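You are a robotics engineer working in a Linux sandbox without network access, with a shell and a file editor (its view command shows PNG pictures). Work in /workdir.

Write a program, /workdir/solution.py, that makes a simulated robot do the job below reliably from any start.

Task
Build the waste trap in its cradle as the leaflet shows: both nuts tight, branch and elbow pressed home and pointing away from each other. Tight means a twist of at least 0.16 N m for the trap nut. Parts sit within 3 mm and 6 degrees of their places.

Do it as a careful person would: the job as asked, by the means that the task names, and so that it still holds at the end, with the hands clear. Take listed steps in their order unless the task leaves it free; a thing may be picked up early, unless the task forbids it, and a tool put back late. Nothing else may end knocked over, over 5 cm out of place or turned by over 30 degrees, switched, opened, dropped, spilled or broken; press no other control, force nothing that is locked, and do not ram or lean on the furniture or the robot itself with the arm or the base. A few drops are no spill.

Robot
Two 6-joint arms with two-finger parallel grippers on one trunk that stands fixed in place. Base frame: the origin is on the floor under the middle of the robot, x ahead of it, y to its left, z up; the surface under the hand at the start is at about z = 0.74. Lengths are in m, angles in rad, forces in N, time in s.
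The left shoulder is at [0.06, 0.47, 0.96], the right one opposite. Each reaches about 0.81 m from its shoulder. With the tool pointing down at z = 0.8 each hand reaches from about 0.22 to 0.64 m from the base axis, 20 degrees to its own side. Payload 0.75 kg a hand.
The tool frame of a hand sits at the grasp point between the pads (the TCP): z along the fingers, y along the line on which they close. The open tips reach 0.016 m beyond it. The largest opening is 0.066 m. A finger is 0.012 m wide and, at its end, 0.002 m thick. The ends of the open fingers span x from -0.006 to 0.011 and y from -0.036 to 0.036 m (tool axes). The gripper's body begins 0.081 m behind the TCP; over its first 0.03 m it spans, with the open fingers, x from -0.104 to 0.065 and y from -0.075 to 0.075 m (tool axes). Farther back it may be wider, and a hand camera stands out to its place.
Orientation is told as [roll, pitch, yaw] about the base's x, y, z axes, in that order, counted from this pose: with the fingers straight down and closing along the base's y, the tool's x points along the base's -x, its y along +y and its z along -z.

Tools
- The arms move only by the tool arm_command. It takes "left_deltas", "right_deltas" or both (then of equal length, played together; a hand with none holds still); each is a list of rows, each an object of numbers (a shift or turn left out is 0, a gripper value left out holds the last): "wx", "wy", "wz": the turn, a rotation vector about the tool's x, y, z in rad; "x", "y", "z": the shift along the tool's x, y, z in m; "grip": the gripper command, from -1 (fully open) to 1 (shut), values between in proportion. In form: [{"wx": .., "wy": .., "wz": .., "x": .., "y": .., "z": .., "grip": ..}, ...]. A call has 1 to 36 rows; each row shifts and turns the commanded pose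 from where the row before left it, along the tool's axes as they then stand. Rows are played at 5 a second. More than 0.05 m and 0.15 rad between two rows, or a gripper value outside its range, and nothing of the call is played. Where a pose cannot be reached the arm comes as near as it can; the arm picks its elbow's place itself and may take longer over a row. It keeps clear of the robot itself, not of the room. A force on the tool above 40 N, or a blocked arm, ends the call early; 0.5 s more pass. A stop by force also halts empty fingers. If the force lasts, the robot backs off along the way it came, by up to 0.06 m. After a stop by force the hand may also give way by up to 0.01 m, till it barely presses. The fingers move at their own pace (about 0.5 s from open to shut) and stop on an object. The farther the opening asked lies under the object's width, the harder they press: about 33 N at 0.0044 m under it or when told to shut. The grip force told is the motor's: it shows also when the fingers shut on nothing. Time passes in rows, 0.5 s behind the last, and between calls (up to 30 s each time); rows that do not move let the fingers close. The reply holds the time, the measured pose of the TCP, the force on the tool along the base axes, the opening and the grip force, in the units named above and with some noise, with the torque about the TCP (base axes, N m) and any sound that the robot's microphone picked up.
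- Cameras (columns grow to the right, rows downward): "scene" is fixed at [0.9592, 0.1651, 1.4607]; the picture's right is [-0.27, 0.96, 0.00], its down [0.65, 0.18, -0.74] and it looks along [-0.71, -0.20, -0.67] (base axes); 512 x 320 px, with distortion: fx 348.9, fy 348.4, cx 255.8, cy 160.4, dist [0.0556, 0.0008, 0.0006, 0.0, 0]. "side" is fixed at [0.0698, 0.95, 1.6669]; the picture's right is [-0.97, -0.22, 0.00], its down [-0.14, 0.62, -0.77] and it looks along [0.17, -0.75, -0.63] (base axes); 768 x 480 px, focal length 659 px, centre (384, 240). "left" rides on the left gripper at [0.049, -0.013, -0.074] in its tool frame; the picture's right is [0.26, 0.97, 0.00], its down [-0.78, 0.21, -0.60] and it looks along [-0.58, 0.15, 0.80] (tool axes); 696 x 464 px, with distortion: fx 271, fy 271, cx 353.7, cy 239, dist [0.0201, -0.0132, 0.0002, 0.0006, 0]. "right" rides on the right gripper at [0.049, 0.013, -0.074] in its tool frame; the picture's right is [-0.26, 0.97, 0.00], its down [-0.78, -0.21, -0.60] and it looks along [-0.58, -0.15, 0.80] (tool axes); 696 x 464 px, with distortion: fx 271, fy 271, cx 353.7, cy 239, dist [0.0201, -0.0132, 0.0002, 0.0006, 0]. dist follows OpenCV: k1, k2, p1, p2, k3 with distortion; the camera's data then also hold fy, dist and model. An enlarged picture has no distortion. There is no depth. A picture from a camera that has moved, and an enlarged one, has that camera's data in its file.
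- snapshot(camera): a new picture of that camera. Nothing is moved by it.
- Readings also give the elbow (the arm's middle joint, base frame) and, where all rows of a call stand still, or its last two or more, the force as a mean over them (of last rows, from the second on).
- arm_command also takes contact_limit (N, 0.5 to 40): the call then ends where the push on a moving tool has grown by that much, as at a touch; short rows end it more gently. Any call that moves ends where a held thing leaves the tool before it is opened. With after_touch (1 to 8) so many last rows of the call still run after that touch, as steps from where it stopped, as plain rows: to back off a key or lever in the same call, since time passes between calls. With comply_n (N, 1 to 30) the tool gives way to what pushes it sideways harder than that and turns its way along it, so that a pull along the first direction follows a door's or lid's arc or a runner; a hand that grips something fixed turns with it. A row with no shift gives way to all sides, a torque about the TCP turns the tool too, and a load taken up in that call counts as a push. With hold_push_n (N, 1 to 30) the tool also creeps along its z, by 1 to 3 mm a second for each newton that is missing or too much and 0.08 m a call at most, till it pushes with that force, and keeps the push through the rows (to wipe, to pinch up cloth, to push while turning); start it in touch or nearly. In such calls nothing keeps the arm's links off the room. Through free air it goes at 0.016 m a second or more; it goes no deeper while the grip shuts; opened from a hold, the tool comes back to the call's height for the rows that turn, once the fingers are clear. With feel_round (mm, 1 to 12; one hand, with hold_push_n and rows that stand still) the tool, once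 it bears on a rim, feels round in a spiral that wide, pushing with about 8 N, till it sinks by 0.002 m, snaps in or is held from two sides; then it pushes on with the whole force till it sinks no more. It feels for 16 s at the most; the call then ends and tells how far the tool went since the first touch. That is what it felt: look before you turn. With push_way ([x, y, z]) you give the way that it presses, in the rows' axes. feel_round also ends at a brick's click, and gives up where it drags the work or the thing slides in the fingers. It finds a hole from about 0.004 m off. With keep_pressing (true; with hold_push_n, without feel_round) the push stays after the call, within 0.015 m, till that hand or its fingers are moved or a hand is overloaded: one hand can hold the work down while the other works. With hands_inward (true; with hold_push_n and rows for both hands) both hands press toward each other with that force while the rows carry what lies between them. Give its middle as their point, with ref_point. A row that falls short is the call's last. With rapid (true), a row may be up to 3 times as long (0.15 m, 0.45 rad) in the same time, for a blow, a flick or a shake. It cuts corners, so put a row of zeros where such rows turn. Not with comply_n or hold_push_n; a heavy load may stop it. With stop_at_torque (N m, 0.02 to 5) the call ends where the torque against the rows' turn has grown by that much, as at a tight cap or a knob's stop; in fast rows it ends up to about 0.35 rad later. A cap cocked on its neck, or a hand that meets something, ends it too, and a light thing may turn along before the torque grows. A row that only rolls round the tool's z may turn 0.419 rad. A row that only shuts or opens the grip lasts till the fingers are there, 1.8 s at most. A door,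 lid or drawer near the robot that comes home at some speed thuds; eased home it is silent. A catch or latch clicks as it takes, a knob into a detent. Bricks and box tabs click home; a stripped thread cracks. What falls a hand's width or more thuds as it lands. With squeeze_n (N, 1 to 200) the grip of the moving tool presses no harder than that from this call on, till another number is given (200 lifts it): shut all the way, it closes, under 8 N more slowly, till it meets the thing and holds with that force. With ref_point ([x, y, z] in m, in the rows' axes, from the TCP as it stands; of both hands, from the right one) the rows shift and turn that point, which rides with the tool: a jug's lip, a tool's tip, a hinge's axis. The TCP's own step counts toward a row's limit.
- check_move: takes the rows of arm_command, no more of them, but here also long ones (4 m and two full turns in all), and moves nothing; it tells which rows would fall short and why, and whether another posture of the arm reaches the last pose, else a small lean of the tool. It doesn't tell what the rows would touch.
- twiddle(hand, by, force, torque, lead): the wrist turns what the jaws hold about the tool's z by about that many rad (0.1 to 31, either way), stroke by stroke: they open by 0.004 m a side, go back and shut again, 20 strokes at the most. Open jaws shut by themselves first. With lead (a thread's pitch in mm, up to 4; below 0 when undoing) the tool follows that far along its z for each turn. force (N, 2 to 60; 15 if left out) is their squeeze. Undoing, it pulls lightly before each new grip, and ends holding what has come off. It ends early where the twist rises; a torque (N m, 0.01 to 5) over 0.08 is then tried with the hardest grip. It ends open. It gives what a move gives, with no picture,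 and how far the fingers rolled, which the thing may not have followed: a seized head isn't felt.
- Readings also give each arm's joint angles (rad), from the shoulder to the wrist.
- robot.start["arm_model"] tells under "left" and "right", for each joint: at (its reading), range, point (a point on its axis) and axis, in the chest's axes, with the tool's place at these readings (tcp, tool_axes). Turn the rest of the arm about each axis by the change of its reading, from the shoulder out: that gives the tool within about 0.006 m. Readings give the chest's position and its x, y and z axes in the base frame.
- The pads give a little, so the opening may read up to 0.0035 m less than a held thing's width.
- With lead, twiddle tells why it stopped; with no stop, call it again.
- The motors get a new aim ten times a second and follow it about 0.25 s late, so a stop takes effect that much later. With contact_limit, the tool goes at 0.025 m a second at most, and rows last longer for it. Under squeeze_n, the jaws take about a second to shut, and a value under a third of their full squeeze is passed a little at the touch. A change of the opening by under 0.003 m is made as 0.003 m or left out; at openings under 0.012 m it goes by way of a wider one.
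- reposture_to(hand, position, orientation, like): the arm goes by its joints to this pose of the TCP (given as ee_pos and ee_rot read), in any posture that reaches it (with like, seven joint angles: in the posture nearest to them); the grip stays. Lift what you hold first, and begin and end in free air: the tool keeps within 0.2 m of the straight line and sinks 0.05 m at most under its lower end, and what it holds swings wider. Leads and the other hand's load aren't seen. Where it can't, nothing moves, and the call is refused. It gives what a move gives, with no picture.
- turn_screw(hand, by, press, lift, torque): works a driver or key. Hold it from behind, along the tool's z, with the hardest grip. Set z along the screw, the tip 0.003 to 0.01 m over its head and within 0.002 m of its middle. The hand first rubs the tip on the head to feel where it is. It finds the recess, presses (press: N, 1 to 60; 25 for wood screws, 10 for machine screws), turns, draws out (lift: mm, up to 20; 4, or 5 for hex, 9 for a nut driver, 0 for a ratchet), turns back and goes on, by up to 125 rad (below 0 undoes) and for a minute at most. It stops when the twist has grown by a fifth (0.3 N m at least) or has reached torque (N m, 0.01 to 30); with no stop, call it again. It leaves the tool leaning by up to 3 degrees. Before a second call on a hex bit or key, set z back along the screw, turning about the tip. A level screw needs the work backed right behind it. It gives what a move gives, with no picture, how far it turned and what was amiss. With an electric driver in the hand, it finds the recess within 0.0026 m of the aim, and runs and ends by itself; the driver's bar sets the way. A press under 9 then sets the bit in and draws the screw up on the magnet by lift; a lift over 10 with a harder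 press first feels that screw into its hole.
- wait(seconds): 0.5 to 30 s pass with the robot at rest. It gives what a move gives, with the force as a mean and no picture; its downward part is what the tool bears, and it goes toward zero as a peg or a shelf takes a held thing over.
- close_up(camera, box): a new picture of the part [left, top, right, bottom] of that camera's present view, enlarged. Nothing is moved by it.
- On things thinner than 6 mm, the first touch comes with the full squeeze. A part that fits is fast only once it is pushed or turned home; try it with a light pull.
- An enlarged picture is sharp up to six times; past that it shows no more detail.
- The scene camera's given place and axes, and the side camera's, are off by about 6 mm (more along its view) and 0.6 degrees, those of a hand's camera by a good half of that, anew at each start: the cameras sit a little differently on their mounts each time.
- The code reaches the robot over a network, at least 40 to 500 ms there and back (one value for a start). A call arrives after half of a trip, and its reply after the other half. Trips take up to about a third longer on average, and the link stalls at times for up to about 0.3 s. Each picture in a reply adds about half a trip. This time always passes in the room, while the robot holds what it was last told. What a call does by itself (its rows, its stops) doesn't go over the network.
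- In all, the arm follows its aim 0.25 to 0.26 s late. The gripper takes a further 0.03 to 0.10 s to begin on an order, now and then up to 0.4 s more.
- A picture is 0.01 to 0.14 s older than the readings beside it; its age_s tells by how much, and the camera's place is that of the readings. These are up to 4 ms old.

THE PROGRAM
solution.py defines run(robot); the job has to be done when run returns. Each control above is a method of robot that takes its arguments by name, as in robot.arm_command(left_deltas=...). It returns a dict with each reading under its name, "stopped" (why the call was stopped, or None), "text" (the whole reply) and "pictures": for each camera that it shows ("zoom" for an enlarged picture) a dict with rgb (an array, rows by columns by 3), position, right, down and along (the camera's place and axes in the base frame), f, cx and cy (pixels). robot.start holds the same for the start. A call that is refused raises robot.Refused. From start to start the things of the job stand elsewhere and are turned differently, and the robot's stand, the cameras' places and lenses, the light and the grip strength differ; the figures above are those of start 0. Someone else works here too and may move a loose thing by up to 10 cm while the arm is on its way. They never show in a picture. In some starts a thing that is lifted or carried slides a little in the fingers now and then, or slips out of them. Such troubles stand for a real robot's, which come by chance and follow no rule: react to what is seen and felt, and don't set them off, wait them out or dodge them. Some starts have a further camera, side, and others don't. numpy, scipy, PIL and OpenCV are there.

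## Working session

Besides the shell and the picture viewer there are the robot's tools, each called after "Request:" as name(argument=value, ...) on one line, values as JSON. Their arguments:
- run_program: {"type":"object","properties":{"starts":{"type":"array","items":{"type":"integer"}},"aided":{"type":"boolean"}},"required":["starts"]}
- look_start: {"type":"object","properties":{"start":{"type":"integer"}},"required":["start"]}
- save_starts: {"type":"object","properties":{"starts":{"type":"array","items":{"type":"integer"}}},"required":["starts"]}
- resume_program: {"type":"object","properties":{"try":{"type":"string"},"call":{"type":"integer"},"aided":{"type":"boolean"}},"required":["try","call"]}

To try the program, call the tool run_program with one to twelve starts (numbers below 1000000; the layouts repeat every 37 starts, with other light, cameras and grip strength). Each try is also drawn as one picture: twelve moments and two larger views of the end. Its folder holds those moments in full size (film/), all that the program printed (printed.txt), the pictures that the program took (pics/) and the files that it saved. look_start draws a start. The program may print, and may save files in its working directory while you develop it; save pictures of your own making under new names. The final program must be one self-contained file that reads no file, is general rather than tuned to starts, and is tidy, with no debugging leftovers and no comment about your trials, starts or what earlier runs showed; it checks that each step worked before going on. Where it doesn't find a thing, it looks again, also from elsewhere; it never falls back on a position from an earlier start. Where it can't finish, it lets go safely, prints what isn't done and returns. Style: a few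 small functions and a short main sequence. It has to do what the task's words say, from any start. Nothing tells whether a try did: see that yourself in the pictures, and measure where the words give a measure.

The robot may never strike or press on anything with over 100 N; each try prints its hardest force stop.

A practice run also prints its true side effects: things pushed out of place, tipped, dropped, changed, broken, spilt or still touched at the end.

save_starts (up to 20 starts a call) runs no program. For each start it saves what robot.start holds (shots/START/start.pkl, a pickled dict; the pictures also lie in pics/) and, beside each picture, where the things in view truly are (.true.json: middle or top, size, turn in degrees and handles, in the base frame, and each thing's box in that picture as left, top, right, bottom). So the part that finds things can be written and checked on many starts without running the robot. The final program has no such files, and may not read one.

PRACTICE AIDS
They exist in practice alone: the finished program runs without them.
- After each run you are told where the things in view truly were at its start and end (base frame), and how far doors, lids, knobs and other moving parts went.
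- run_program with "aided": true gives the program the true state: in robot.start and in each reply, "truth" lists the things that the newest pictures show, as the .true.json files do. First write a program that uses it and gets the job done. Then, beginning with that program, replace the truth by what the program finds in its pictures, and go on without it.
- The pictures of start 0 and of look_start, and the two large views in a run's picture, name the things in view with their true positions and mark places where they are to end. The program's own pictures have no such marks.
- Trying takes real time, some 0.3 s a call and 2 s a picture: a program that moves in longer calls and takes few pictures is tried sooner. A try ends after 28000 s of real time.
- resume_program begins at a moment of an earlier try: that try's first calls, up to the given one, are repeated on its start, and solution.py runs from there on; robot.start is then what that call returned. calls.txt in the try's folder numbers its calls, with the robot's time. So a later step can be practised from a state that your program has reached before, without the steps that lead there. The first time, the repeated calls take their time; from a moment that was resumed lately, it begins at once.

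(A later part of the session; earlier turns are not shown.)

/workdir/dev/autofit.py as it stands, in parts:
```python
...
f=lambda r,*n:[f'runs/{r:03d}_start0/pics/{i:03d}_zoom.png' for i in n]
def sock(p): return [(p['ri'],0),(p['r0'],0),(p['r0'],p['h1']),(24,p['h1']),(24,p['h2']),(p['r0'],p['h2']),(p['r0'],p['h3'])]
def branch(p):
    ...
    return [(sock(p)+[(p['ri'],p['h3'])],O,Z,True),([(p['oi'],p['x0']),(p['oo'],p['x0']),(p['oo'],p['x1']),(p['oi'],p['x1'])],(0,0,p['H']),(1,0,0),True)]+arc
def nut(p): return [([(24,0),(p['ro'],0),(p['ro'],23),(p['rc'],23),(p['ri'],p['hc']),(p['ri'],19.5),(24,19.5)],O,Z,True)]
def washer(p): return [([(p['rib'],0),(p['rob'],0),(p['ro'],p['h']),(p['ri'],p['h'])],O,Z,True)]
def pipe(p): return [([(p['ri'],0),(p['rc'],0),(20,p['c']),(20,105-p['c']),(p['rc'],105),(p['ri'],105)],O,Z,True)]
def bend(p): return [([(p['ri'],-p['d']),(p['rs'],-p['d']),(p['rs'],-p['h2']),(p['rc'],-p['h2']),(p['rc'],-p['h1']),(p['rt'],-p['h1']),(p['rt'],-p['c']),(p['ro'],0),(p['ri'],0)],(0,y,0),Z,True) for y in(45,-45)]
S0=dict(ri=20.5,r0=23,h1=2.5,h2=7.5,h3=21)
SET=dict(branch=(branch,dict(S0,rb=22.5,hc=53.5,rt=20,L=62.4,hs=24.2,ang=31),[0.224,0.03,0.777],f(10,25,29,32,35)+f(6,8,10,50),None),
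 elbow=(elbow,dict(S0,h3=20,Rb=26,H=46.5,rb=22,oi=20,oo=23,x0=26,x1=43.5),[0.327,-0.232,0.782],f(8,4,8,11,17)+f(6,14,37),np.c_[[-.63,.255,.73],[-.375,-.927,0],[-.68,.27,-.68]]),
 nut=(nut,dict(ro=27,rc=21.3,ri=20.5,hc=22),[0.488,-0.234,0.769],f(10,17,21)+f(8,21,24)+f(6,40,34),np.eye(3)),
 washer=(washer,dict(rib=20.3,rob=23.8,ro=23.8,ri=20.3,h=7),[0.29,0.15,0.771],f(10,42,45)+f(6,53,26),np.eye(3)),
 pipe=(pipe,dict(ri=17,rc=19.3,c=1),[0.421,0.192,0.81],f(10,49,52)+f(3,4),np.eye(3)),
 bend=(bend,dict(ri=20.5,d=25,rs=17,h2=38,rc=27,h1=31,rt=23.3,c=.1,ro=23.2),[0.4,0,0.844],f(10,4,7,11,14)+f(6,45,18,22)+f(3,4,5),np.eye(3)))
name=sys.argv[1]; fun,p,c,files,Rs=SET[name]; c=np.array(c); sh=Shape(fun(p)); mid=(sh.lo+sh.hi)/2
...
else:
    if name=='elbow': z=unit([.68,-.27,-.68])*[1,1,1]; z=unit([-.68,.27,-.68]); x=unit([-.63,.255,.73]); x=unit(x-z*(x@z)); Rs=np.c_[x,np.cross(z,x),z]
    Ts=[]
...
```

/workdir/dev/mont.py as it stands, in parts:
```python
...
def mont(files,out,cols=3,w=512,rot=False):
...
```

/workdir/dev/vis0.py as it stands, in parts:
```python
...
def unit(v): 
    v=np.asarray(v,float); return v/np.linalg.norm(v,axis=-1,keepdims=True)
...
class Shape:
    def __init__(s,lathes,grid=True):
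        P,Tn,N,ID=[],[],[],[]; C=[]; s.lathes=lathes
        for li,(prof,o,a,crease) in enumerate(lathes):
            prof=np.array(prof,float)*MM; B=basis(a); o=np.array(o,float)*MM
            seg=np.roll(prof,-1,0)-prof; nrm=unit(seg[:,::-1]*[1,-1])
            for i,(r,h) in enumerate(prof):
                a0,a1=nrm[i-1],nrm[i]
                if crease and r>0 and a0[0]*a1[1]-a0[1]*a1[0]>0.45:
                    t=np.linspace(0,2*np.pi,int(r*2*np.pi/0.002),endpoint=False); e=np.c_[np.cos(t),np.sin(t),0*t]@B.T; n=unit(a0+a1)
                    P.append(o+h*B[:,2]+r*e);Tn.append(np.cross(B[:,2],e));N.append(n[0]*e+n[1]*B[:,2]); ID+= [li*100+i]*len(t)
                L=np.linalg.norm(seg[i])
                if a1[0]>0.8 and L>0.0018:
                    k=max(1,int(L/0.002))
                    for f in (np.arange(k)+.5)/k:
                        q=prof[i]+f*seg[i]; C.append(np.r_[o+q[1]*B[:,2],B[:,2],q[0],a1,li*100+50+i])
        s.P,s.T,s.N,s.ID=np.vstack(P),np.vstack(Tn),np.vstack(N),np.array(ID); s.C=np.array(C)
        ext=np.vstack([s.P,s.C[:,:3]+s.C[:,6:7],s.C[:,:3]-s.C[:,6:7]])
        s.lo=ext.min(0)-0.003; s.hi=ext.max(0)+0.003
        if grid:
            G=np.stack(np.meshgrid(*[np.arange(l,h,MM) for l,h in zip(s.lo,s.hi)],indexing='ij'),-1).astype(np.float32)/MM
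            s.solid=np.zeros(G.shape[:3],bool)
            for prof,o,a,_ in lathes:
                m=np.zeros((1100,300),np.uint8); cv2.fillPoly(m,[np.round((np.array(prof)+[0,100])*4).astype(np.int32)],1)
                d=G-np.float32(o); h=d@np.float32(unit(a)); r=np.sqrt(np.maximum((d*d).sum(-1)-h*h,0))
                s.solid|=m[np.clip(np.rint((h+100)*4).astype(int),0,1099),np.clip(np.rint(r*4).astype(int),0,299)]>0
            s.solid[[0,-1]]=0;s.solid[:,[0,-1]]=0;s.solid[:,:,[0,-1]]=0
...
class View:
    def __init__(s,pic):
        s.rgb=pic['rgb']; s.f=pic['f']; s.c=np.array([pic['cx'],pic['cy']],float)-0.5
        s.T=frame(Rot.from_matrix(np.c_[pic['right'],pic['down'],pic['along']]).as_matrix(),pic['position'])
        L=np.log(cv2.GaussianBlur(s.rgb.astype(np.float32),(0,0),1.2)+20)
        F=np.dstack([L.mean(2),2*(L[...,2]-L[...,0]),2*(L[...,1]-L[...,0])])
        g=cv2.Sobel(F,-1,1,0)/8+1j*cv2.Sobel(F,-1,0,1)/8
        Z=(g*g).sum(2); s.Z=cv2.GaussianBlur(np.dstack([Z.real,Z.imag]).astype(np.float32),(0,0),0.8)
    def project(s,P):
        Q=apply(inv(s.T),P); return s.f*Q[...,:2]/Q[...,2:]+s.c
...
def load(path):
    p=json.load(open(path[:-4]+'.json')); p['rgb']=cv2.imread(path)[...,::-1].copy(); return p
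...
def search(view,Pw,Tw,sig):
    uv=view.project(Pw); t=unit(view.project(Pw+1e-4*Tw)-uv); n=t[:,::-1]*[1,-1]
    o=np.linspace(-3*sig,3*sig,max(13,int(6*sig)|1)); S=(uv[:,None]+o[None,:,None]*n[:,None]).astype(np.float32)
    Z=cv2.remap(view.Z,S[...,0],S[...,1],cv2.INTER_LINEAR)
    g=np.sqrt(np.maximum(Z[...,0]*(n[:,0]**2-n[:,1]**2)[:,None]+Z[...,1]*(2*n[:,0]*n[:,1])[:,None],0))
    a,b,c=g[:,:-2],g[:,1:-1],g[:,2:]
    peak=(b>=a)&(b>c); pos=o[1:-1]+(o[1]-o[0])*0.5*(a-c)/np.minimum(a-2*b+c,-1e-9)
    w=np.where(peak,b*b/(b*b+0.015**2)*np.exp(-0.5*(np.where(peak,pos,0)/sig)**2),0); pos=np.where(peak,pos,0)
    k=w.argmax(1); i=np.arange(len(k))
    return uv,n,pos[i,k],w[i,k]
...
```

View /workdir/pics/a.png

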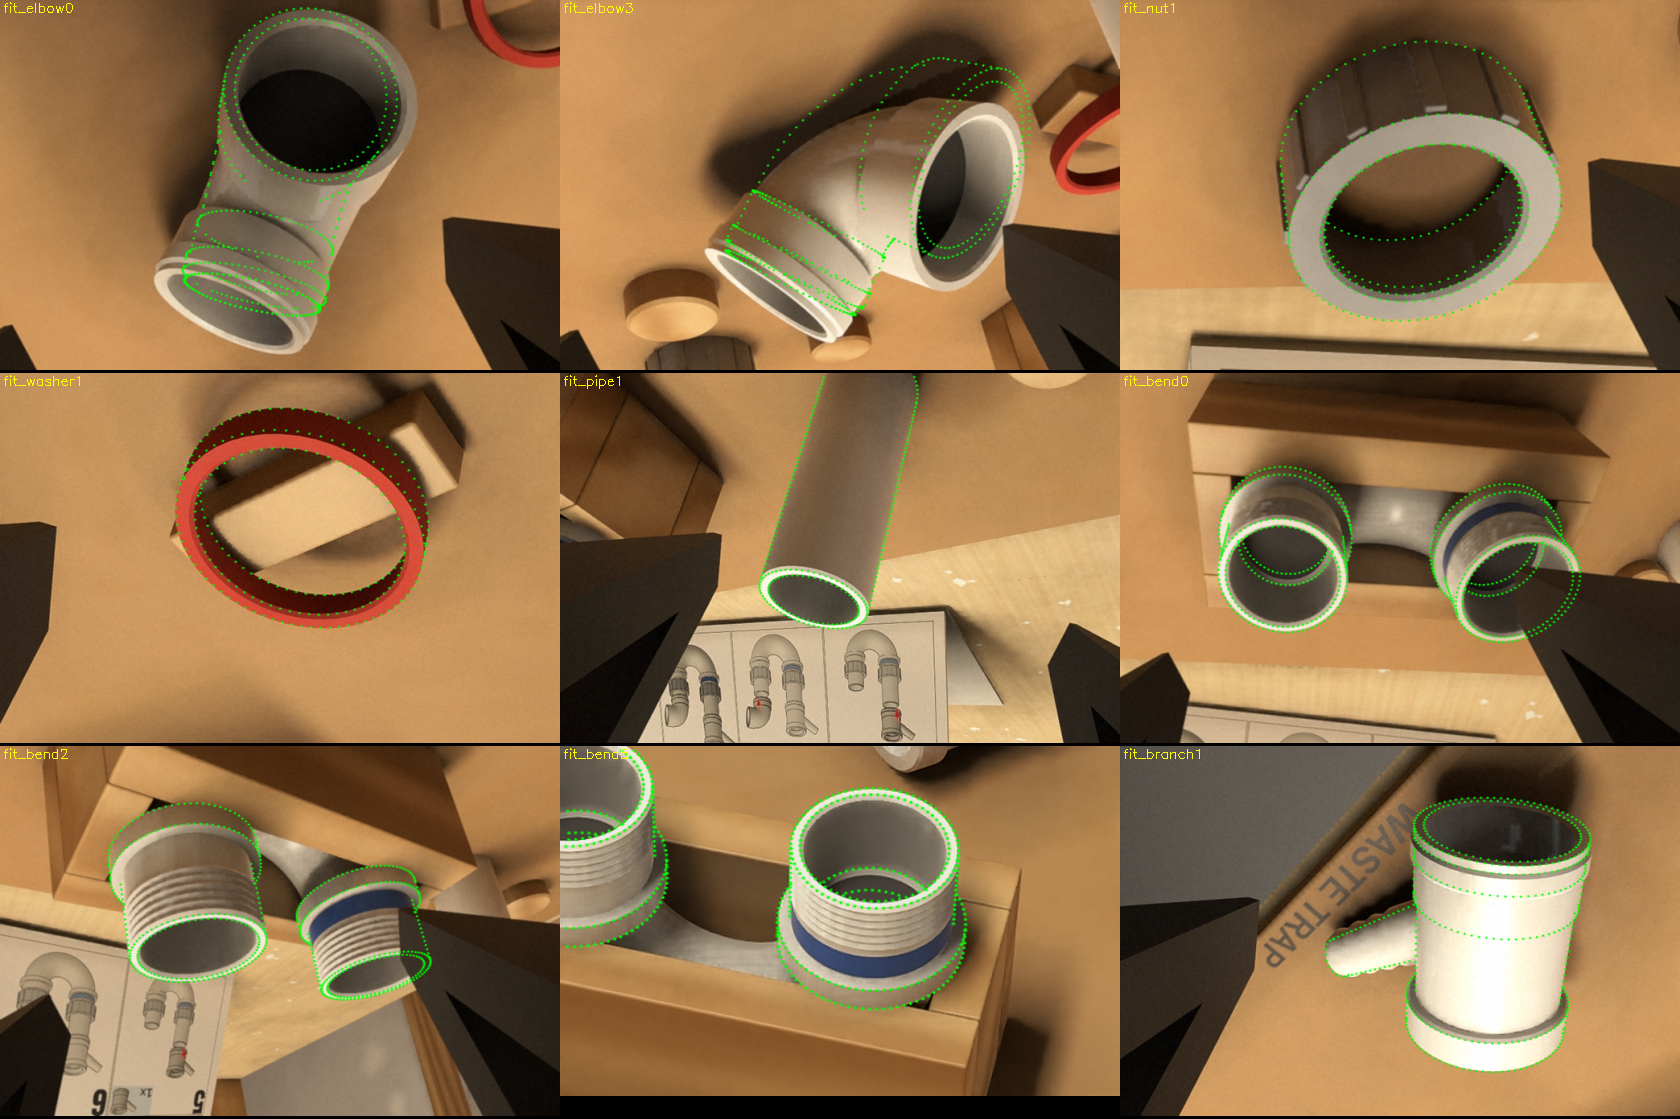

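```bash
cd /workdir; python3 - <<'E'
import re
s=open('dev/vis0.py').read()
s=s.replace("""        L=np.log(cv2.GaussianBlur(s.rgb.astype(np.float32),(0,0),1.2)+20)
        F=np.dstack([L.mean(2),2*(L[...,2]-L[...,0]),2*(L[...,1]-L[...,0])])
""","""        L=cv2.GaussianBlur(s.rgb.astype(np.float32),(0,0),1.2)
        F=np.dstack([L.mean(2),1.2*(L[...,2]-L[...,1]),1.2*(L[...,1]-L[...,0])])
        lum=cv2.GaussianBlur(cv2.dilate(F[...,0],np.ones((11,11))),(0,0),2)+10
""").replace("Z=(g*g).sum(2);","Z=(g*g).sum(2)/lum**2;").replace("0.015**2","0.012**2")
open('dev/vis0.py','w').write(s)
s=open('dev/autofit.py').read()
s=s.replace("z=unit([.68,-.27,-.68])*[1,1,1]; z=unit([-.68,.27,-.68]); x=unit([-.63,.255,.73])","z=unit([-.5,.51,-.7]); x=unit([-.67,.29,.68])")
s=s.replace("S0=dict(ri=20.5,r0=23,h1=2.5,h2=7.5,h3=21)","S0=dict(ri=21,r0=23.5,h1=2.3,h2=8,h3=20,rr=24.5)").replace("(24,p['h1']),(24,p['h2'])","(p['rr'],p['h1']),(p['rr'],p['h2'])")
s=s.replace("Rb=26,H=46.5,rb=22,oi=20,oo=23,x0=26,x1=43.5","Rb=26,H=46.5,rb=22.5,oi=20.3,oo=23.5,x0=26,x1=44")
s=s.replace("dict(ri=20.5,d=25,rs=17,h2=38,rc=27,h1=31,rt=23.3,c=.1,ro=23.2)","dict(ri=21,d=26,rs=18.5,h2=38,rc=27,h1=30,rt=23.6,c=.1,ro=23.4)")
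s=s.replace("f(10,17,21)+f(8,21,24)+f(6,40,34)","f(10,17,21)+f(8,21)+f(6,40,34)")
open('dev/autofit.py','w').write(s)
E
for n in branch elbow nut; do python3 dev/autofit.py $n; done & for n in washer pipe bend; do python3 dev/autofit.py $n; done; wait; python3 - <<'E'
import cv2,numpy as np
def crop(f,box,s): 
    im=cv2.imread(f)[box[1]:box[3],box[0]:box[2]]; return cv2.resize(im,(560,373),interpolation=cv2.INTER_CUBIC)
ims=[crop('pics/fit_elbow0.png',(0,0,696,464),1),crop('pics/fit_elbow3.png',(0,0,696,464),1),crop('pics/fit_elbow4.png',(60,0,510,300),1),
 crop('runs/010_start0/pics/035_zoom.png',(460,60,640,180),1),crop('runs/010_start0/pics/049_zoom.png',(250,190,505,360),1),crop('runs/010_start0/pics/042_zoom.png',(400,260,580,380),1)]
cv2.imwrite('pics/a.png',np.vstack([np.hstack(ims[:3]),np.hstack(ims[3:])]))
E
```

```text
washer {'rib': 20.54, 'rob': 23.93, 'ro': 23.92, 'ri': 20.16, 'h': 6.21} [0.94 0.83 0.59 0.93]
  dpos [(9, 11, -7), (2, 2, -9), (-1, 7, 1), (-6, 7, 7)]
branch {'ri': 21.39, 'r0': 24.04, 'h1': 2.93, 'h2': 8.31, 'h3': 20.27, 'rr': 25.15, 'rb': 23.11, 'hc': 53.31, 'rt': 19.95, 'L': 61.8, 'hs': 24.79, 'ang': 29.95} [0.67 0.8  0.8  0.75 0.77 0.78 0.74]
  dpos [(10, 12, -8), (11, 6, -10), (-6, 3, -15), (14, 10, -7), (5, -8, -5), (-4, 6, 8), (10, 9, -8)]
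pipe {'ri': 16.8, 'rc': 19.58, 'c': 1.1} [0.88 0.88 0.94]
  dpos [(6, 13, -6), (-4, -3, -12), (9, -16, -15)]
elbow {'ri': 20.53, 'r0': 23.52, 'h1': 2.51, 'h2': 7.55, 'h3': 20.03, 'rr': 25.2, 'Rb': 26.75, 'H': 45.73, 'rb': 22.21, 'oi': 19.91, 'oo': 22.92, 'x0': 25.44, 'x1': 43.35} [0.63 0.5  0.33 0.33 0.74 0.64]
  dpos [(0, -5, 18), (0, 10, -1), (3, 12, 12), (4, 11, 11), (4, 10, 32), (0, -5, 18)]
nut {'ro': 26.99, 'rc': 20.87, 'ri': 19.92, 'hc': 21.81} [0.83 0.81 0.81 0.82 0.76]
  dpos [(0, -2, 9), (-4, 1, 6), (-5, -3, 6), (0, 0, 9), (8, 17, 24)]
bend {'ri': 21.09, 'd': 29.89, 'rs': 20.23, 'h2': 37.99, 'rc': 27.02, 'h1': 30.01, 'rt': 23.45, 'c': 0.05, 'ro': 23.4} [0.76 0.8  0.72 0.77 0.71 0.78 0.78 0.87 0.8 ]
  dpos [(3, -2, 4), (3, 0, 7), (-3, 2, 2), (-4, -2, -1), (2, -1, 4), (-4, 7, 5), (-3, 8, 6), (4, -3, -5), (-4, 7, 4)]
```

View /workdir/pics/a.png

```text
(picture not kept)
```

```bash
cd /workdir; python3 - <<'E'
s=open('dev/vis0.py').read()
s=s.replace("ext=np.vstack([s.P,s.C[:,:3]+s.C[:,6:7],s.C[:,:3]-s.C[:,6:7]])","w=s.C[:,6:7]*np.sqrt(np.maximum(1-s.C[:,3:6]**2,0)); ext=np.vstack([s.P,s.C[:,:3]+w,s.C[:,:3]-w])")
open('dev/vis0.py','w').write(s)
s=open('dev/autofit.py').read()
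s=s.replace("(p['r0'],p['h1']),(p['rr'],p['h1']),(p['rr'],p['h2']),(p['r0'],p['h2'])","(p['r0'],p['h1']-.8),(p['rr'],p['h1']),(p['rr'],p['h2']),(p['r0'],p['h2']+1)")
s=s.replace("S0=dict(ri=21,r0=23.5,h1=2.3,h2=8,h3=20,rr=24.5)","S0=dict(ri=21.3,r0=24,h1=3,h2=8,h3=20,rr=25)")
s=s.replace("Rb=26,H=46.5,rb=22.5,oi=20.3,oo=23.5,x0=26,x1=44","Rb=27,H=46.5,rb=22.7,oi=20.4,oo=23.5,x0=26,x1=44")
s=s.replace("[([(24,0),(p['ro'],0),(p['ro'],23),(p['rc'],23),(p['ri'],p['hc']),(p['ri'],19.5),(24,19.5)]","[([(p['rb'],23-p['h']),(27.6,23-p['h']),(27.6,23),(p['rc'],23),(p['ri'],p['hc']),(p['ri'],19.5),(p['rb'],19.5)]").replace("dict(ro=27,rc=21.3,ri=20.5,hc=22)","dict(h=23,rb=24,rc=21.3,ri=20.4,hc=22)")
s=s.replace("[(p['rib'],0),(p['rob'],0),(p['ro'],p['h']),(p['ri'],p['h'])]","[(p['rib'],0),(24,0),(24,p['h']),(p['rc'],p['h']),(p['ri'],p['h']-1),(p['ri'],1)]").replace("dict(rib=20.3,rob=23.8,ro=23.8,ri=20.3,h=7)","dict(rib=21,rc=21,ri=20.3,h=6.5)")
open('dev/autofit.py','w').write(s)
E
for n in branch elbow; do python3 dev/autofit.py $n; done & for n in washer nut; do python3 dev/autofit.py $n; done; wait
```

```text
branch {'ri': 21.45, 'r0': 24.12, 'h1': 3.08, 'h2': 8.09, 'h3': 20.14, 'rr': 25.15, 'rb': 23.13, 'hc': 53.25, 'rt': 20.0, 'L': 62.96, 'hs': 23.88, 'ang': 30.29} [0.75 0.8  0.8  0.81 0.77 0.79 0.79]
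  dpos [(11, 14, -9), (11, 8, -9), (-6, 5, -14), (14, 12, -8), (5, -7, -6), (-5, 8, 7), (11, 10, -9)]
washer {'rib': 21.09, 'rc': 21.05, 'ri': 20.49, 'h': 7.11} [0.47 0.93 0.58 0.9 ]
  dpos [(6, 11, 3), (2, 2, -10), (5, 7, -6), (-14, 7, -2)]
nut {'h': 23.04, 'rb': 24.69, 'rc': 21.28, 'ri': 20.33, 'hc': 21.81} [0.82 0.84 0.84 0.83 0.77]
  dpos [(1, -2, 6), (-2, 2, 4), (-2, -1, 2), (1, 0, 6), (0, 11, 12)]
elbow {'ri': 21.18, 'r0': 24.16, 'h1': 3.04, 'h2': 8.0, 'h3': 20.15, 'rr': 25.14, 'Rb': 26.56, 'H': 46.29, 'rb': 22.22, 'oi': 21.42, 'oo': 24.19, 'x0': 26.16, 'x1': 44.31} [0.83 0.75 0.85 0.79 0.82 0.85]
  dpos [(3, -2, 3), (5, 6, 7), (4, 6, 7), (4, 6, 6), (-8, 4, 1), (3, -1, 4)]
```

```bash
cd /workdir; mkdir -p src
cat > src/00_geometry.py <<'E'
"""Builds the waste trap: pipes, washers, nuts, appliance branch and outlet elbow.

Every part is a dimensioned model that is fitted to the edges in the hand cameras' pictures.
A part is found, gripped in a way that also suits its seat, guided onto the seat by sight,
pushed or screwed home, and then looked at again before the next step begins.
"""
import functools

import cv2
import numpy as np
from scipy import ndimage
from scipy.spatial.transform import Rotation

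MM = 1e-3
DEG = np.pi / 180
X, Y, Z = np.eye(3)


class Trouble(Exception):
    """A step did not work out."""


# ---------------------------------------------------------------- geometry (poses are 4 x 4)

def unit(v):
    v = np.asarray(v, float)
    return v / (np.linalg.norm(v, axis=-1, keepdims=True) + 1e-12)


def pose(R=np.eye(3), p=(0, 0, 0)):
    R, p = np.asarray(R, float), np.asarray(p, float)
    T = np.zeros(np.broadcast_shapes(R.shape[:-2], p.shape[:-1]) + (4, 4))
    T[..., :3, :3], T[..., :3, 3], T[..., 3, 3] = R, p, 1
    return T


def shift(p):
    return pose(p=p)


def turn(axis, angle):
    """Pose turned about an axis through the origin; the angle may be an array."""
    K = np.cross(np.eye(3), unit(axis))
    angle = np.asarray(angle, float)[..., None, None]
    return pose(np.eye(3) + np.sin(angle) * K + (1 - np.cos(angle)) * K @ K)


def inv(T):
    R = np.swapaxes(T[..., :3, :3], -1, -2)
    return pose(R, -(R @ T[..., :3, 3:])[..., 0])


def apply(T, points):
    points = np.asarray(points, float)
    origin = T[..., :3, 3] if points.ndim == 1 else T[..., None, :3, 3]
    return points @ np.swapaxes(T[..., :3, :3], -1, -2) + origin


def rotvec(T):
    return Rotation.from_matrix(T[..., :3, :3]).as_rotvec()


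def about(point, T):
    """The turn T, made about a point instead of the origin."""
    return shift(point) @ T @ shift(-np.asarray(point))


def swing(a, b):
    """The smallest turn that takes direction a to direction b."""
    axis = np.cross(a, b)
    return turn(axis if np.linalg.norm(axis) > 1e-9 else np.cross(a, [.6, .8, .1]), angle_between(a, b))


def angle_between(a, b):
    return np.arctan2(np.linalg.norm(np.cross(a, b), axis=-1), (np.asarray(a) * b).sum(-1))


def wrap(angle):
    return (angle + np.pi) % (2 * np.pi) - np.pi


def box_distance(points, low, high):
    d = np.maximum(np.subtract(low, points), points - np.asarray(high))
    return np.linalg.norm(np.maximum(d, 0), axis=-1) + np.minimum(d.max(-1), 0)

E
cat > src/30_kinematics.py <<'E'

# ---------------------------------------------------------------- kinematics

TOOL_DOWN = pose(np.diag([-1., 1., -1.]))
FLANGE = pose(np.c_[-Z, Y, X])
MOVING = [0, 1, 3, 4, 5, 6]


class Kinematics:
    """Joint angles are: swing, shoulder and elbow pitch, forearm roll, wrist pitch, tool roll."""

    def __init__(self, model, chest):
        point = np.array(model["point"])[MOVING] + chest
        tool = pose(Rotation.from_matrix(np.transpose(model["tool_axes"])).as_matrix(), np.add(model["tcp"], chest))
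        self.shoulder = point[1]
        self.upper, self.fore, self.hand = np.linalg.norm(np.diff([*point[[1, 2, 4]], tool[:3, 3]], axis=0), axis=1)
        q = self.solve(tool)[0]
        self.sign = np.sign((self.jacobian(q)[3:].T * np.array(model["axis"])[MOVING]).sum(1))
        self.zero = np.array(model["at"])[MOVING] - self.sign * q
        self.limits = np.sort((np.array(model["range"])[MOVING].T - self.zero) * self.sign, axis=0)

    def links(self, q):
        """Frames of the six joints and of the tool."""
        frames, T = [], shift(self.shoulder)
        for i, (axis, length) in enumerate(zip((Z, Y, Y, X, Y, X), (0, self.upper, self.fore, 0, 0, self.hand))):
            frames.append(T @ turn(axis, q[..., i]))
            T = frames[-1] @ shift(X * length)
        return frames + [T @ FLANGE]

    def tool(self, q):
        return self.links(q)[-1]

    def jacobian(self, q):
        *frames, tool = self.links(q)
        axes = np.array([T[:3, k] for T, k in zip(frames, (2, 1, 1, 0, 1, 0))])
        return np.c_[np.cross(axes, tool[:3, 3] - np.array(frames)[:, :3, 3]), axes].T

    def solve(self, T):
        """Joint angles for tool poses, and how much reach the arm has to spare there."""
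        w = T[..., :3, 3] - self.hand * T[..., :3, 2] - self.shoulder
        d = np.linalg.norm(w, axis=-1)
        elbow = np.arccos(np.clip((d * d - self.upper ** 2 - self.fore ** 2) / (2 * self.upper * self.fore), -1, 1))
        lift = np.arctan2(self.fore * np.sin(elbow), self.upper + self.fore * np.cos(elbow))
        heading, pitch = np.arctan2(w[..., 1], w[..., 0]), -np.arcsin(w[..., 2] / d) - lift
        W = inv(turn(Z, heading) @ turn(Y, pitch + elbow)) @ T @ inv(FLANGE)
        q = [heading, pitch, elbow, np.arctan2(W[..., 1, 0], -W[..., 2, 0]),
             np.arccos(np.clip(W[..., 0, 0], -1, 1)), np.arctan2(W[..., 0, 1], W[..., 0, 2])]
        return np.stack(q, -1), self.upper + self.fore - d

    def ease(self, T):
        """How freely the arm reaches tool poses: 0 at its limits, 1 and more with room to spare."""
        q, spare = self.solve(T)
        room = np.minimum(q - self.limits[0], self.limits[1] - q)
        return np.min([spare / .025, room[..., 1] / .1, room[..., 2:].min(-1) / .25, (q[..., 4] - .2) / .25], axis=0)

E
cat > dev/build.sh <<'E'
#!/bin/bash
cd /workdir; cat src/*.py "$@" > solution.py
E
chmod +x dev/build.sh
cat > dev/x_grip.py <<'E'
import pickle
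def run(robot):
    r=robot.start; log=[]
    def to(h,T):
        return robot.reposture_to(hand=h,position=T[:3,3].tolist(),orientation=Rotation.from_matrix((T@TOOL_DOWN)[:3,:3]).as_euler('xyz').tolist(),like=r[h+'_joint angles'])
    keep=lambda tag,r: log.append((tag,r))
    for h,s in(('left',1),('right',-1)):
        r=to(h,shift([.33,.2*s,.93])@turn(Y,20*DEG)@TOOL_DOWN)
        for g in(-1,-.45,-.2,.4,1,-1):
            r=robot.arm_command(**{h+'_deltas':[{'grip':g},{}]})
            keep(h,robot.close_up(camera=h,box=[0,0,696,464])); log[-1][1]['gap']=r[h+'_finger_gap']
        r=to(h,shift([.3,.35*s,1.05])@TOOL_DOWN)
    side=robot.start['pictures']['side']; a=np.array(side['along'])
    for Rt in (np.c_[np.cross(a,unit([.97,.22,0])),a,unit([.97,.22,0])],np.c_[-a,np.cross(unit([.97,.22,0]),-a),unit([.97,.22,0])]):
        T=pose(Rotation.from_matrix(Rt).as_matrix(),[.5,.25,1.1])
        try: r=to('left',T)
        except robot.Refused as e: print(e); continue
        P=apply(T,[0,0,-.09])-side['position']; u,v=[side[c]+side['f']*(P@side[k])/(P@a) for c,k in(('cx','right'),('cy','down'))]
        keep('side',robot.close_up(camera='side',box=[int(u-160),int(v-100),int(u+160),int(v+100)])); log[-1][1]['r']=r
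    pickle.dump(log,open('log.pkl','wb'))
E
dev/build.sh; python3 - <<'E'
import pickle,numpy as np
exec(open('/workdir/solution.py').read())
np.set_printoptions(precision=4,suppress=True,linewidth=200)
m,log=pickle.load(open('/workdir/runs/007_start0/log.pkl','rb'))
for h in('left','right'):
    K=Kinematics(m[h],[0,0,.96]); print(K.upper,K.fore,K.hand,K.sign,K.zero,K.limits.ravel())
E=[]
for p,R,r in log:
    q=(np.array(r['right_joint angles'])[MOVING]-K.zero)*K.sign; T=pose(Rotation.from_euler('xyz',r['right_ee_rot']).as_matrix(),r['right_ee_pos'])@TOOL_DOWN
    E.append(np.r_[K.tool(q)[:3,3]-T[:3,3],rotvec(K.tool(q)@inv(T))])
print(np.mean(E,0),np.std(E,0))
E
dev/build.sh dev/x_grip.py
```

```text
0.30589570117933984 0.3000536785310255 0.1997109160762125 [-1.  1.  1. -1.  1. -1.] [-0.0001  1.3753  0.195   0.0007  0.0007 -0.0009] [-3.0544 -3.1904 -0.1601 -3.0536 -1.8333 -3.0552  3.0543 -0.1535  2.9117  3.0551  2.1984  3.0535]
0.30584149489564044 0.2999877664172324 0.19970866280659932 [1. 1. 1. 1. 1. 1.] [-0.0002  1.3751  0.1954  0.0005  0.0007 -0.0009] [-3.0542 -3.1902 -0.1605 -3.0549 -1.8333 -3.0534  3.0545 -0.1533  2.9113  3.0538  2.1984  3.0553]
[-0.0001 -0.0001 -0.     -0.0005 -0.0003  0.0005] [0.0003 0.0003 0.0003 0.001  0.001  0.0011]
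```

Request:
run_program(starts=[0], aided=true)

```text
start 0: the program ran to its end; ended at 25 s after 32 calls; force stops 0; side effects: none; picture: runs/011_start0/film.png
truly, at the start (base frame, m): long pipe middle [0.421, 0.192, 0.81], turned -56.0 degrees; sealing washer middle [0.29, 0.15, 0.771], turned -90.0 degrees; short pipe middle [0.231, -0.214, 0.794], turned 109.0 degrees; sealing washer middle [0.29, -0.15, 0.771], turned -90.0 degrees; trap nut middle [0.261, 0.258, 0.769], turned 30.0 degrees; appliance branch middle [0.224, 0.03, 0.777], turned 43.0 degrees; trap nut middle [0.488, -0.234, 0.769], turned -174.0 degrees; outlet elbow middle [0.327, -0.232, 0.782], turned 158.0 degrees; trap bend middle [0.4, 0.0, 0.811], turned -90.0 degrees; waste trap board middle [0.36, 0.0, 0.782], turned -90.0 degrees; leaflet middle [0.686, -0.085, 0.873], turned -96.0 degrees
truly, at the end (base frame, m): long pipe middle [0.421, 0.192, 0.81], turned -56.0 degrees; sealing washer middle [0.29, 0.15, 0.771], turned -90.0 degrees; short pipe middle [0.231, -0.214, 0.794], turned 109.0 degrees; sealing washer middle [0.29, -0.15, 0.771], turned -90.0 degrees; trap nut middle [0.261, 0.258, 0.769], turned 30.0 degrees; appliance branch middle [0.224, 0.03, 0.777], turned 43.0 degrees; trap nut middle [0.488, -0.234, 0.769], turned -174.0 degrees; outlet elbow middle [0.327, -0.232, 0.782], turned 158.0 degrees; trap bend middle [0.4, 0.0, 0.811], turned -90.0 degrees; waste trap board middle [0.36, 0.0, 0.782], turned -90.0 degrees
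```

```bash
cd /workdir; cat > dev/an2.py <<'E'
import sys,pickle; sys.path.insert(0,'dev')
exec(open('src/00_geometry.py').read()+open('src/30_kinematics.py').read())
from vis0 import View; from mont import mont
log=pickle.load(open('runs/011_start0/log.pkl','rb')); ims=[]
for tag,r in log:
    if tag!='side': continue
    v=View(r['pictures']['zoom']); q=r['r']; T=pose(Rotation.from_euler('xyz',q['left_ee_rot']).as_matrix(),q['left_ee_pos'])@TOOL_DOWN
    im=(255*(v.rgb[...,::-1]/255.)**.6).astype(np.uint8).copy()
    k=0 if len(ims)==0 else 1
    for a in np.arange(-.12,.121,.02):
        P=np.zeros((2,3));P[:,k]=a;P[:,2]=[-.22,.02]; u=v.project(apply(T,P)).astype(int); cv2.line(im,tuple(u[0]),tuple(u[1]),(0,255,0) if abs(a)>1e-6 else (0,0,255),1); cv2.putText(im,'%d'%round(a*1000),tuple(u[1]),0,.4,(0,255,255))
    for z in np.arange(-.22,.021,.02):
        P=np.zeros((2,3));P[:,k]=[-.12,.12];P[:,2]=z; u=v.project(apply(T,P)).astype(int); cv2.line(im,tuple(u[0]),tuple(u[1]),(0,255,0) if abs(z)>1e-6 else (0,0,255),1); cv2.putText(im,'%d'%round(z*1000),tuple(u[0]),0,.4,(0,255,255))
    ims.append(im)
print([r['gap'] for t,r in log if t!='side'])
for i in (6,10): ims.append((255*(log[i][1]['pictures']['zoom']['rgb'][...,::-1]/255.)**.6).astype(np.uint8))
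mont(ims,'pics/a.png',2,720)
E
python3 dev/an2.py
```

```text
[0.0661, 0.0479, 0.04, 0.0199, 0.0, 0.0658, 0.0661, 0.0479, 0.04, 0.0199, 0.0, 0.0661]
```

View /workdir/pics/a.png

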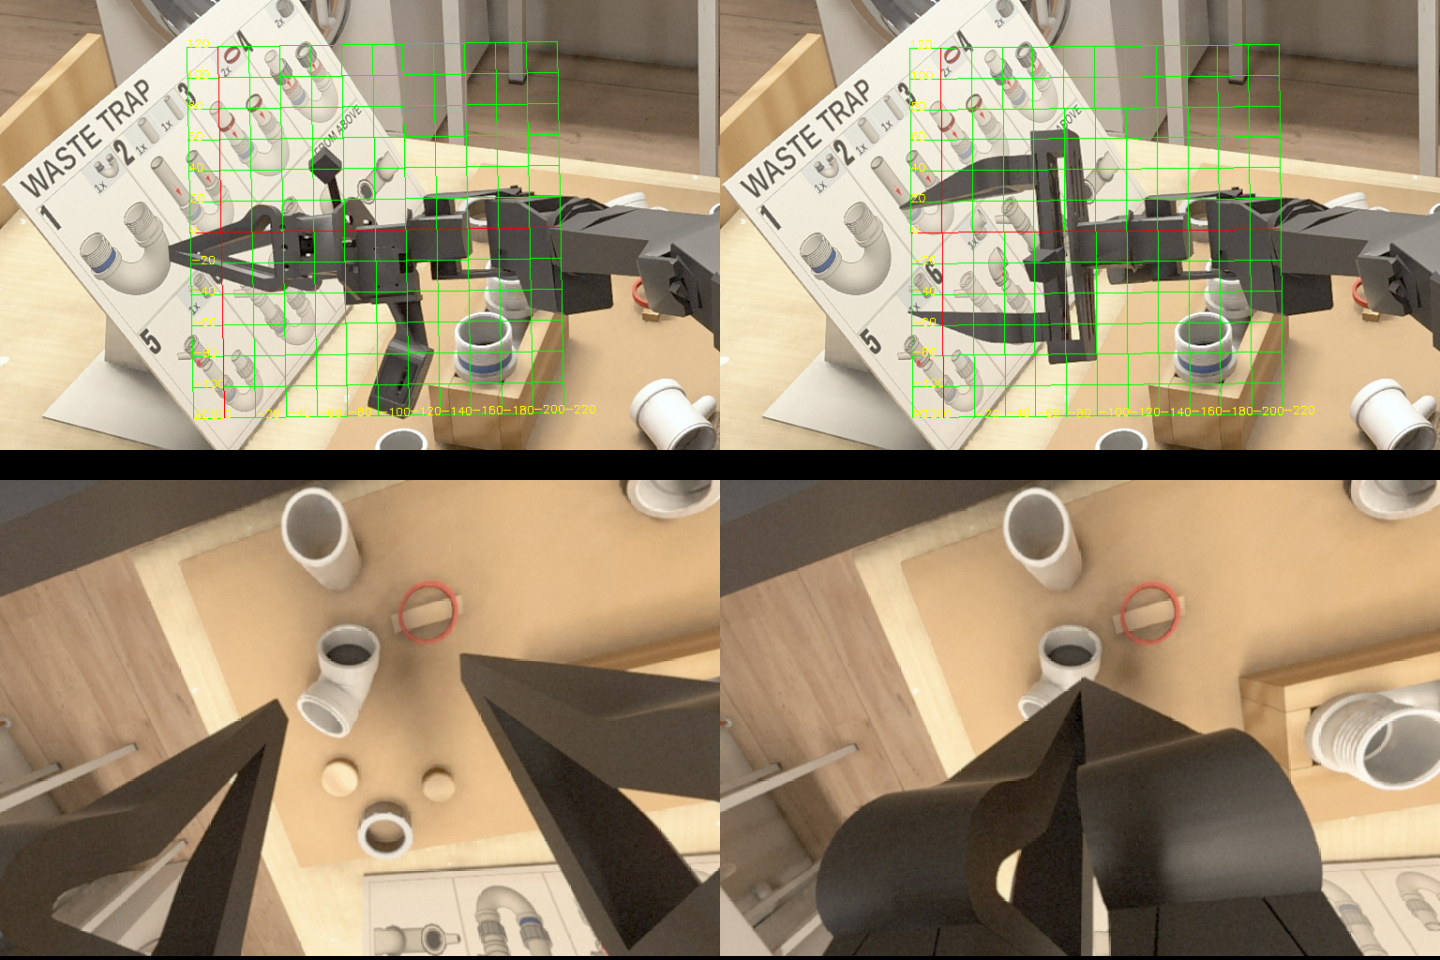

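```bash
cd /workdir; cat > dev/an3.py <<'E'
import sys,pickle; sys.path.insert(0,'dev')
exec(open('src/00_geometry.py').read()+open('src/30_kinematics.py').read())
from scipy.optimize import least_squares
np.set_printoptions(precision=2,suppress=True,linewidth=200)
def toolT(r,h): return pose(Rotation.from_euler('xyz',r[h+'_ee_rot']).as_matrix(),r[h+'_ee_pos'])@TOOL_DOWN
data=[]
def add(pic,T,gap,h,grp):
    g=cv2.GaussianBlur(pic['rgb'].astype(np.float32).max(2),(0,0),1); m=(g<0.42*np.percentile(g,75)).astype(np.uint8)
    n,lab=cv2.connectedComponents(m); m=np.isin(lab,[l for l in set(lab[-3,100:600]) if l])
    sd=ndimage.distance_transform_edt(~m)-ndimage.distance_transform_edt(m); sd-=0.5*np.sign(sd)
    C=inv(T)@pose(Rotation.from_matrix(np.c_[pic['right'],pic['down'],pic['along']]).as_matrix(),pic['position'])
    data.append((ndimage.gaussian_filter(sd,1),C,pic['f'],np.array([pic['cx'],pic['cy']])-.5,gap,grp))
log=pickle.load(open('runs/011_start0/log.pkl','rb'))
for i in range(37):
    s=pickle.load(open(f'shots/{i}/start.pkl','rb'))
    for j,h in enumerate(('left','right')): add(s['pictures'][h],toolT(s,h),0.066,h,2*i+j)
for k,(h,r) in enumerate(log[:12]):
    if r['gap']>0.01:
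        pic=r['pictures']['zoom']; j=h=='right'; Cw=pose(np.c_[pic['right'],pic['down'],pic['along']],pic['position']); add(pic,Cw@inv(data[int(j)][1]),r['gap'],h,int(j))
print('cam in tool',data[0][1][:3].round(4).tolist(),data[1][1][:3].round(4).tolist())
def pts(p,gap):
    a0,a1,b0,t,b1,c=p[:6]; f=np.linspace(.05,1,8)[:,None]
    P=np.vstack([np.array([a0,0,16])*(1-f)+np.array([b0,0,-6])*f,np.array([a1,t,16])*(1-f)+np.array([b1,c,-6])*f,np.linspace([a0+1,0,16],[a1-1,0,16],3)])*MM+[0,gap/2,0]
    return np.vstack([P,P*[1,-1,1]])
def res(x):
    out=[]
    for sd,C,f,c,gap,g in data:
        Q=apply(inv(C),pts(x,gap)-x[6+3*g:9+3*g]*MM); uv=f*Q[:,:2]/Q[:,2:]+c
        out.append(ndimage.map_coordinates(sd,uv[:,::-1].T,order=1,mode='nearest'))
    return np.r_[np.concatenate(out),x[6:]/8]
x=np.r_[-3,3,-10,2,10,8,np.zeros(74*3)]
S=np.zeros((len(res(x)),len(x)),bool); S[:,:6]=1
for i,d in enumerate(data): S[38*i:38*i+38,6+3*d[5]:9+3*d[5]]=1
S[-222:,6:]=np.eye(222)
r=least_squares(res,x,loss='soft_l1',jac_sparsity=S,diff_step=None,x_scale=1.,max_nfev=60); x=r.x
off=x[6:].reshape(-1,3); e=r.fun[:-222].reshape(-1,38)
print(x[:6],'mean',np.median(off[::2],0),np.median(off[1::2],0),'std',off.std(0),'max',np.abs(off).max(0),'start0',off[:2])
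print('rms',np.sort(np.sqrt((e**2).mean(1)))[::8]); print(np.median(e[:74:2],0)); print(np.median(e[74:],0))
E
python3 dev/an3.py
```

```text
cam in tool [[0.2562, -0.777, -0.5751, 0.049], [0.9666, 0.2052, 0.1534, -0.0132], [-0.0012, -0.5952, 0.8036, -0.0737]] [[-0.2559, -0.7768, -0.5754, 0.0476], [0.9667, -0.2048, -0.1535, 0.0135], [0.0014, -0.5955, 0.8033, -0.0733]]
[-94.4  -85.4  -98.38   0.06 -76.5   -4.97] mean [-90.01  -4.38  -3.9 ] [ 10.61 139.   -58.92] std [134.45 168.92 181.85] max [455.34 405.75 489.53] start0 [[-94.26  -0.32  -3.26]
 [-93.16  -1.33   4.71]]
rms [ 0.44  0.75  0.81  0.96  1.2   1.81  2.73  4.54  5.41 10.99 11.38]
[ 0.26 -0.09 -0.3  -0.45 -0.58 -0.79 -1.12 -1.5   0.31 -0.66 -0.85 -0.75 -0.44 -0.25 -0.11  0.2   0.81  0.46  0.73 -0.09 -0.2  -0.08 -0.03  0.58  0.83  1.16  1.7   0.93  0.65  0.11 -0.1  -0.08 -0.18
 -0.24 -0.18  0.17  0.44  0.39]
[-0.01 -0.03  0.33  0.57  0.77  0.77  0.76  0.77  0.45  0.2  -0.41 -0.56 -0.31 -0.04  0.25  0.4   0.05  0.13  0.11  0.04  0.09  0.47  0.72  0.75  0.85  0.87  0.94  1.23  0.56  0.38  0.56  0.34  0.3
  0.43  0.66  0.59  0.82  0.53]
```

```bash
cd /workdir; python3 - <<'E'
s=open('dev/an3.py').read()
s=s[:s.index("print('cam in tool'")]+'''
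Cs=np.array([d[1] for d in data[:74]]); print('mount',Cs[::2,:3].mean(0).round(4).tolist(),Cs[1::2,:3].mean(0).round(4).tolist(),'std',Cs[::2,:3].std(0).max(0)*1000,Cs[1::2,:3].std(0).max(0)*1000)
M=[pose(Rotation.from_matrix(Cs[j::2,:3,:3].mean(0)).as_matrix(),Cs[j::2,:3,3].mean(0)) for j in(0,1)]
'''+s[s.index("def pts"):s.index("def res")]+'''
def r1(p,o,d):
    sd,C,f,c,gap,g=d; Q=apply(inv(M[g%2]),pts(p,gap)-o*MM); uv=f*Q[:,:2]/Q[:,2:]+c
    return ndimage.map_coordinates(sd,uv[:,::-1].T,order=1,mode='nearest')
p=np.array([-3,3,-10,2,10,8.]); off=np.zeros((74,3))
for it in range(12):
    for g in range(74):
        ds=[d for d in data if d[5]==g]
        off[g]=least_squares(lambda o:np.r_[np.concatenate([r1(p,o,d) for d in ds]),o/3],off[g],loss='soft_l1',diff_step=None,bounds=(-12,12)).x
    e=np.array([np.sqrt((r1(p,off[d[5]],d)**2).mean()) for d in data]); good=e<max(1.2,np.median(e)*1.5)
    m=off[good[:74]].mean(0)*[1,0,1]; off-=m
    p=least_squares(lambda q:np.concatenate([r1(q,off[d[5]],d)*(3 if i>73 else 1) for i,d in enumerate(data) if good[i] or i>73]),p,loss='soft_l1').x
print(p,'m',m,'mean',off[::2][good[:74:2]].mean(0),off[1::2][good[1:74:2]].mean(0),'std',off[good[:74]].std(0),'start0',off[:2]); print(np.sort(e)[::8],e[74:])
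print(np.median([r1(p,off[d[5]],d) for d in data[1:74:2]],0))
'''
open('dev/an3.py','w').write(s)
E
python3 dev/an3.py
```

```text
mount [[0.256, -0.7758, -0.5767, 0.0485], [0.9667, 0.2055, 0.1527, -0.0128], [-0.0, -0.5965, 0.8026, -0.0738]] [[-0.2559, -0.7758, -0.5767, 0.0488], [0.9667, -0.2053, -0.1528, 0.0127], [0.0001, -0.5966, 0.8025, -0.0734]] std [0.99 1.04 0.98 0.68] [1.01 1.03 0.96 0.75]Traceback (most recent call last):
  File "/workdir/dev/an3.py", line 35, in <module>
    off[g]=least_squares(lambda o:np.r_[np.concatenate([r1(p,o,d) for d in ds]),o/3],off[g],loss='soft_l1',diff_step=None,bounds=(-12,12)).x
           ~~~~~~~~~~~~~^^^^^^^^^^^^^^^^^^^^^^^^^^^^^^^^^^^^^^^^^^^^^^^^^^^^^^^^^^^^^^^^^^^^^^^^^^^^^^^^^^^^^^^^^^^^^^^^^^^^^^^^^^^^^^^^^^
    return func(*args, **kwargs)
    raise ValueError("Initial guess is outside of provided bounds")
ValueError: Initial guess is outside of provided bounds
```

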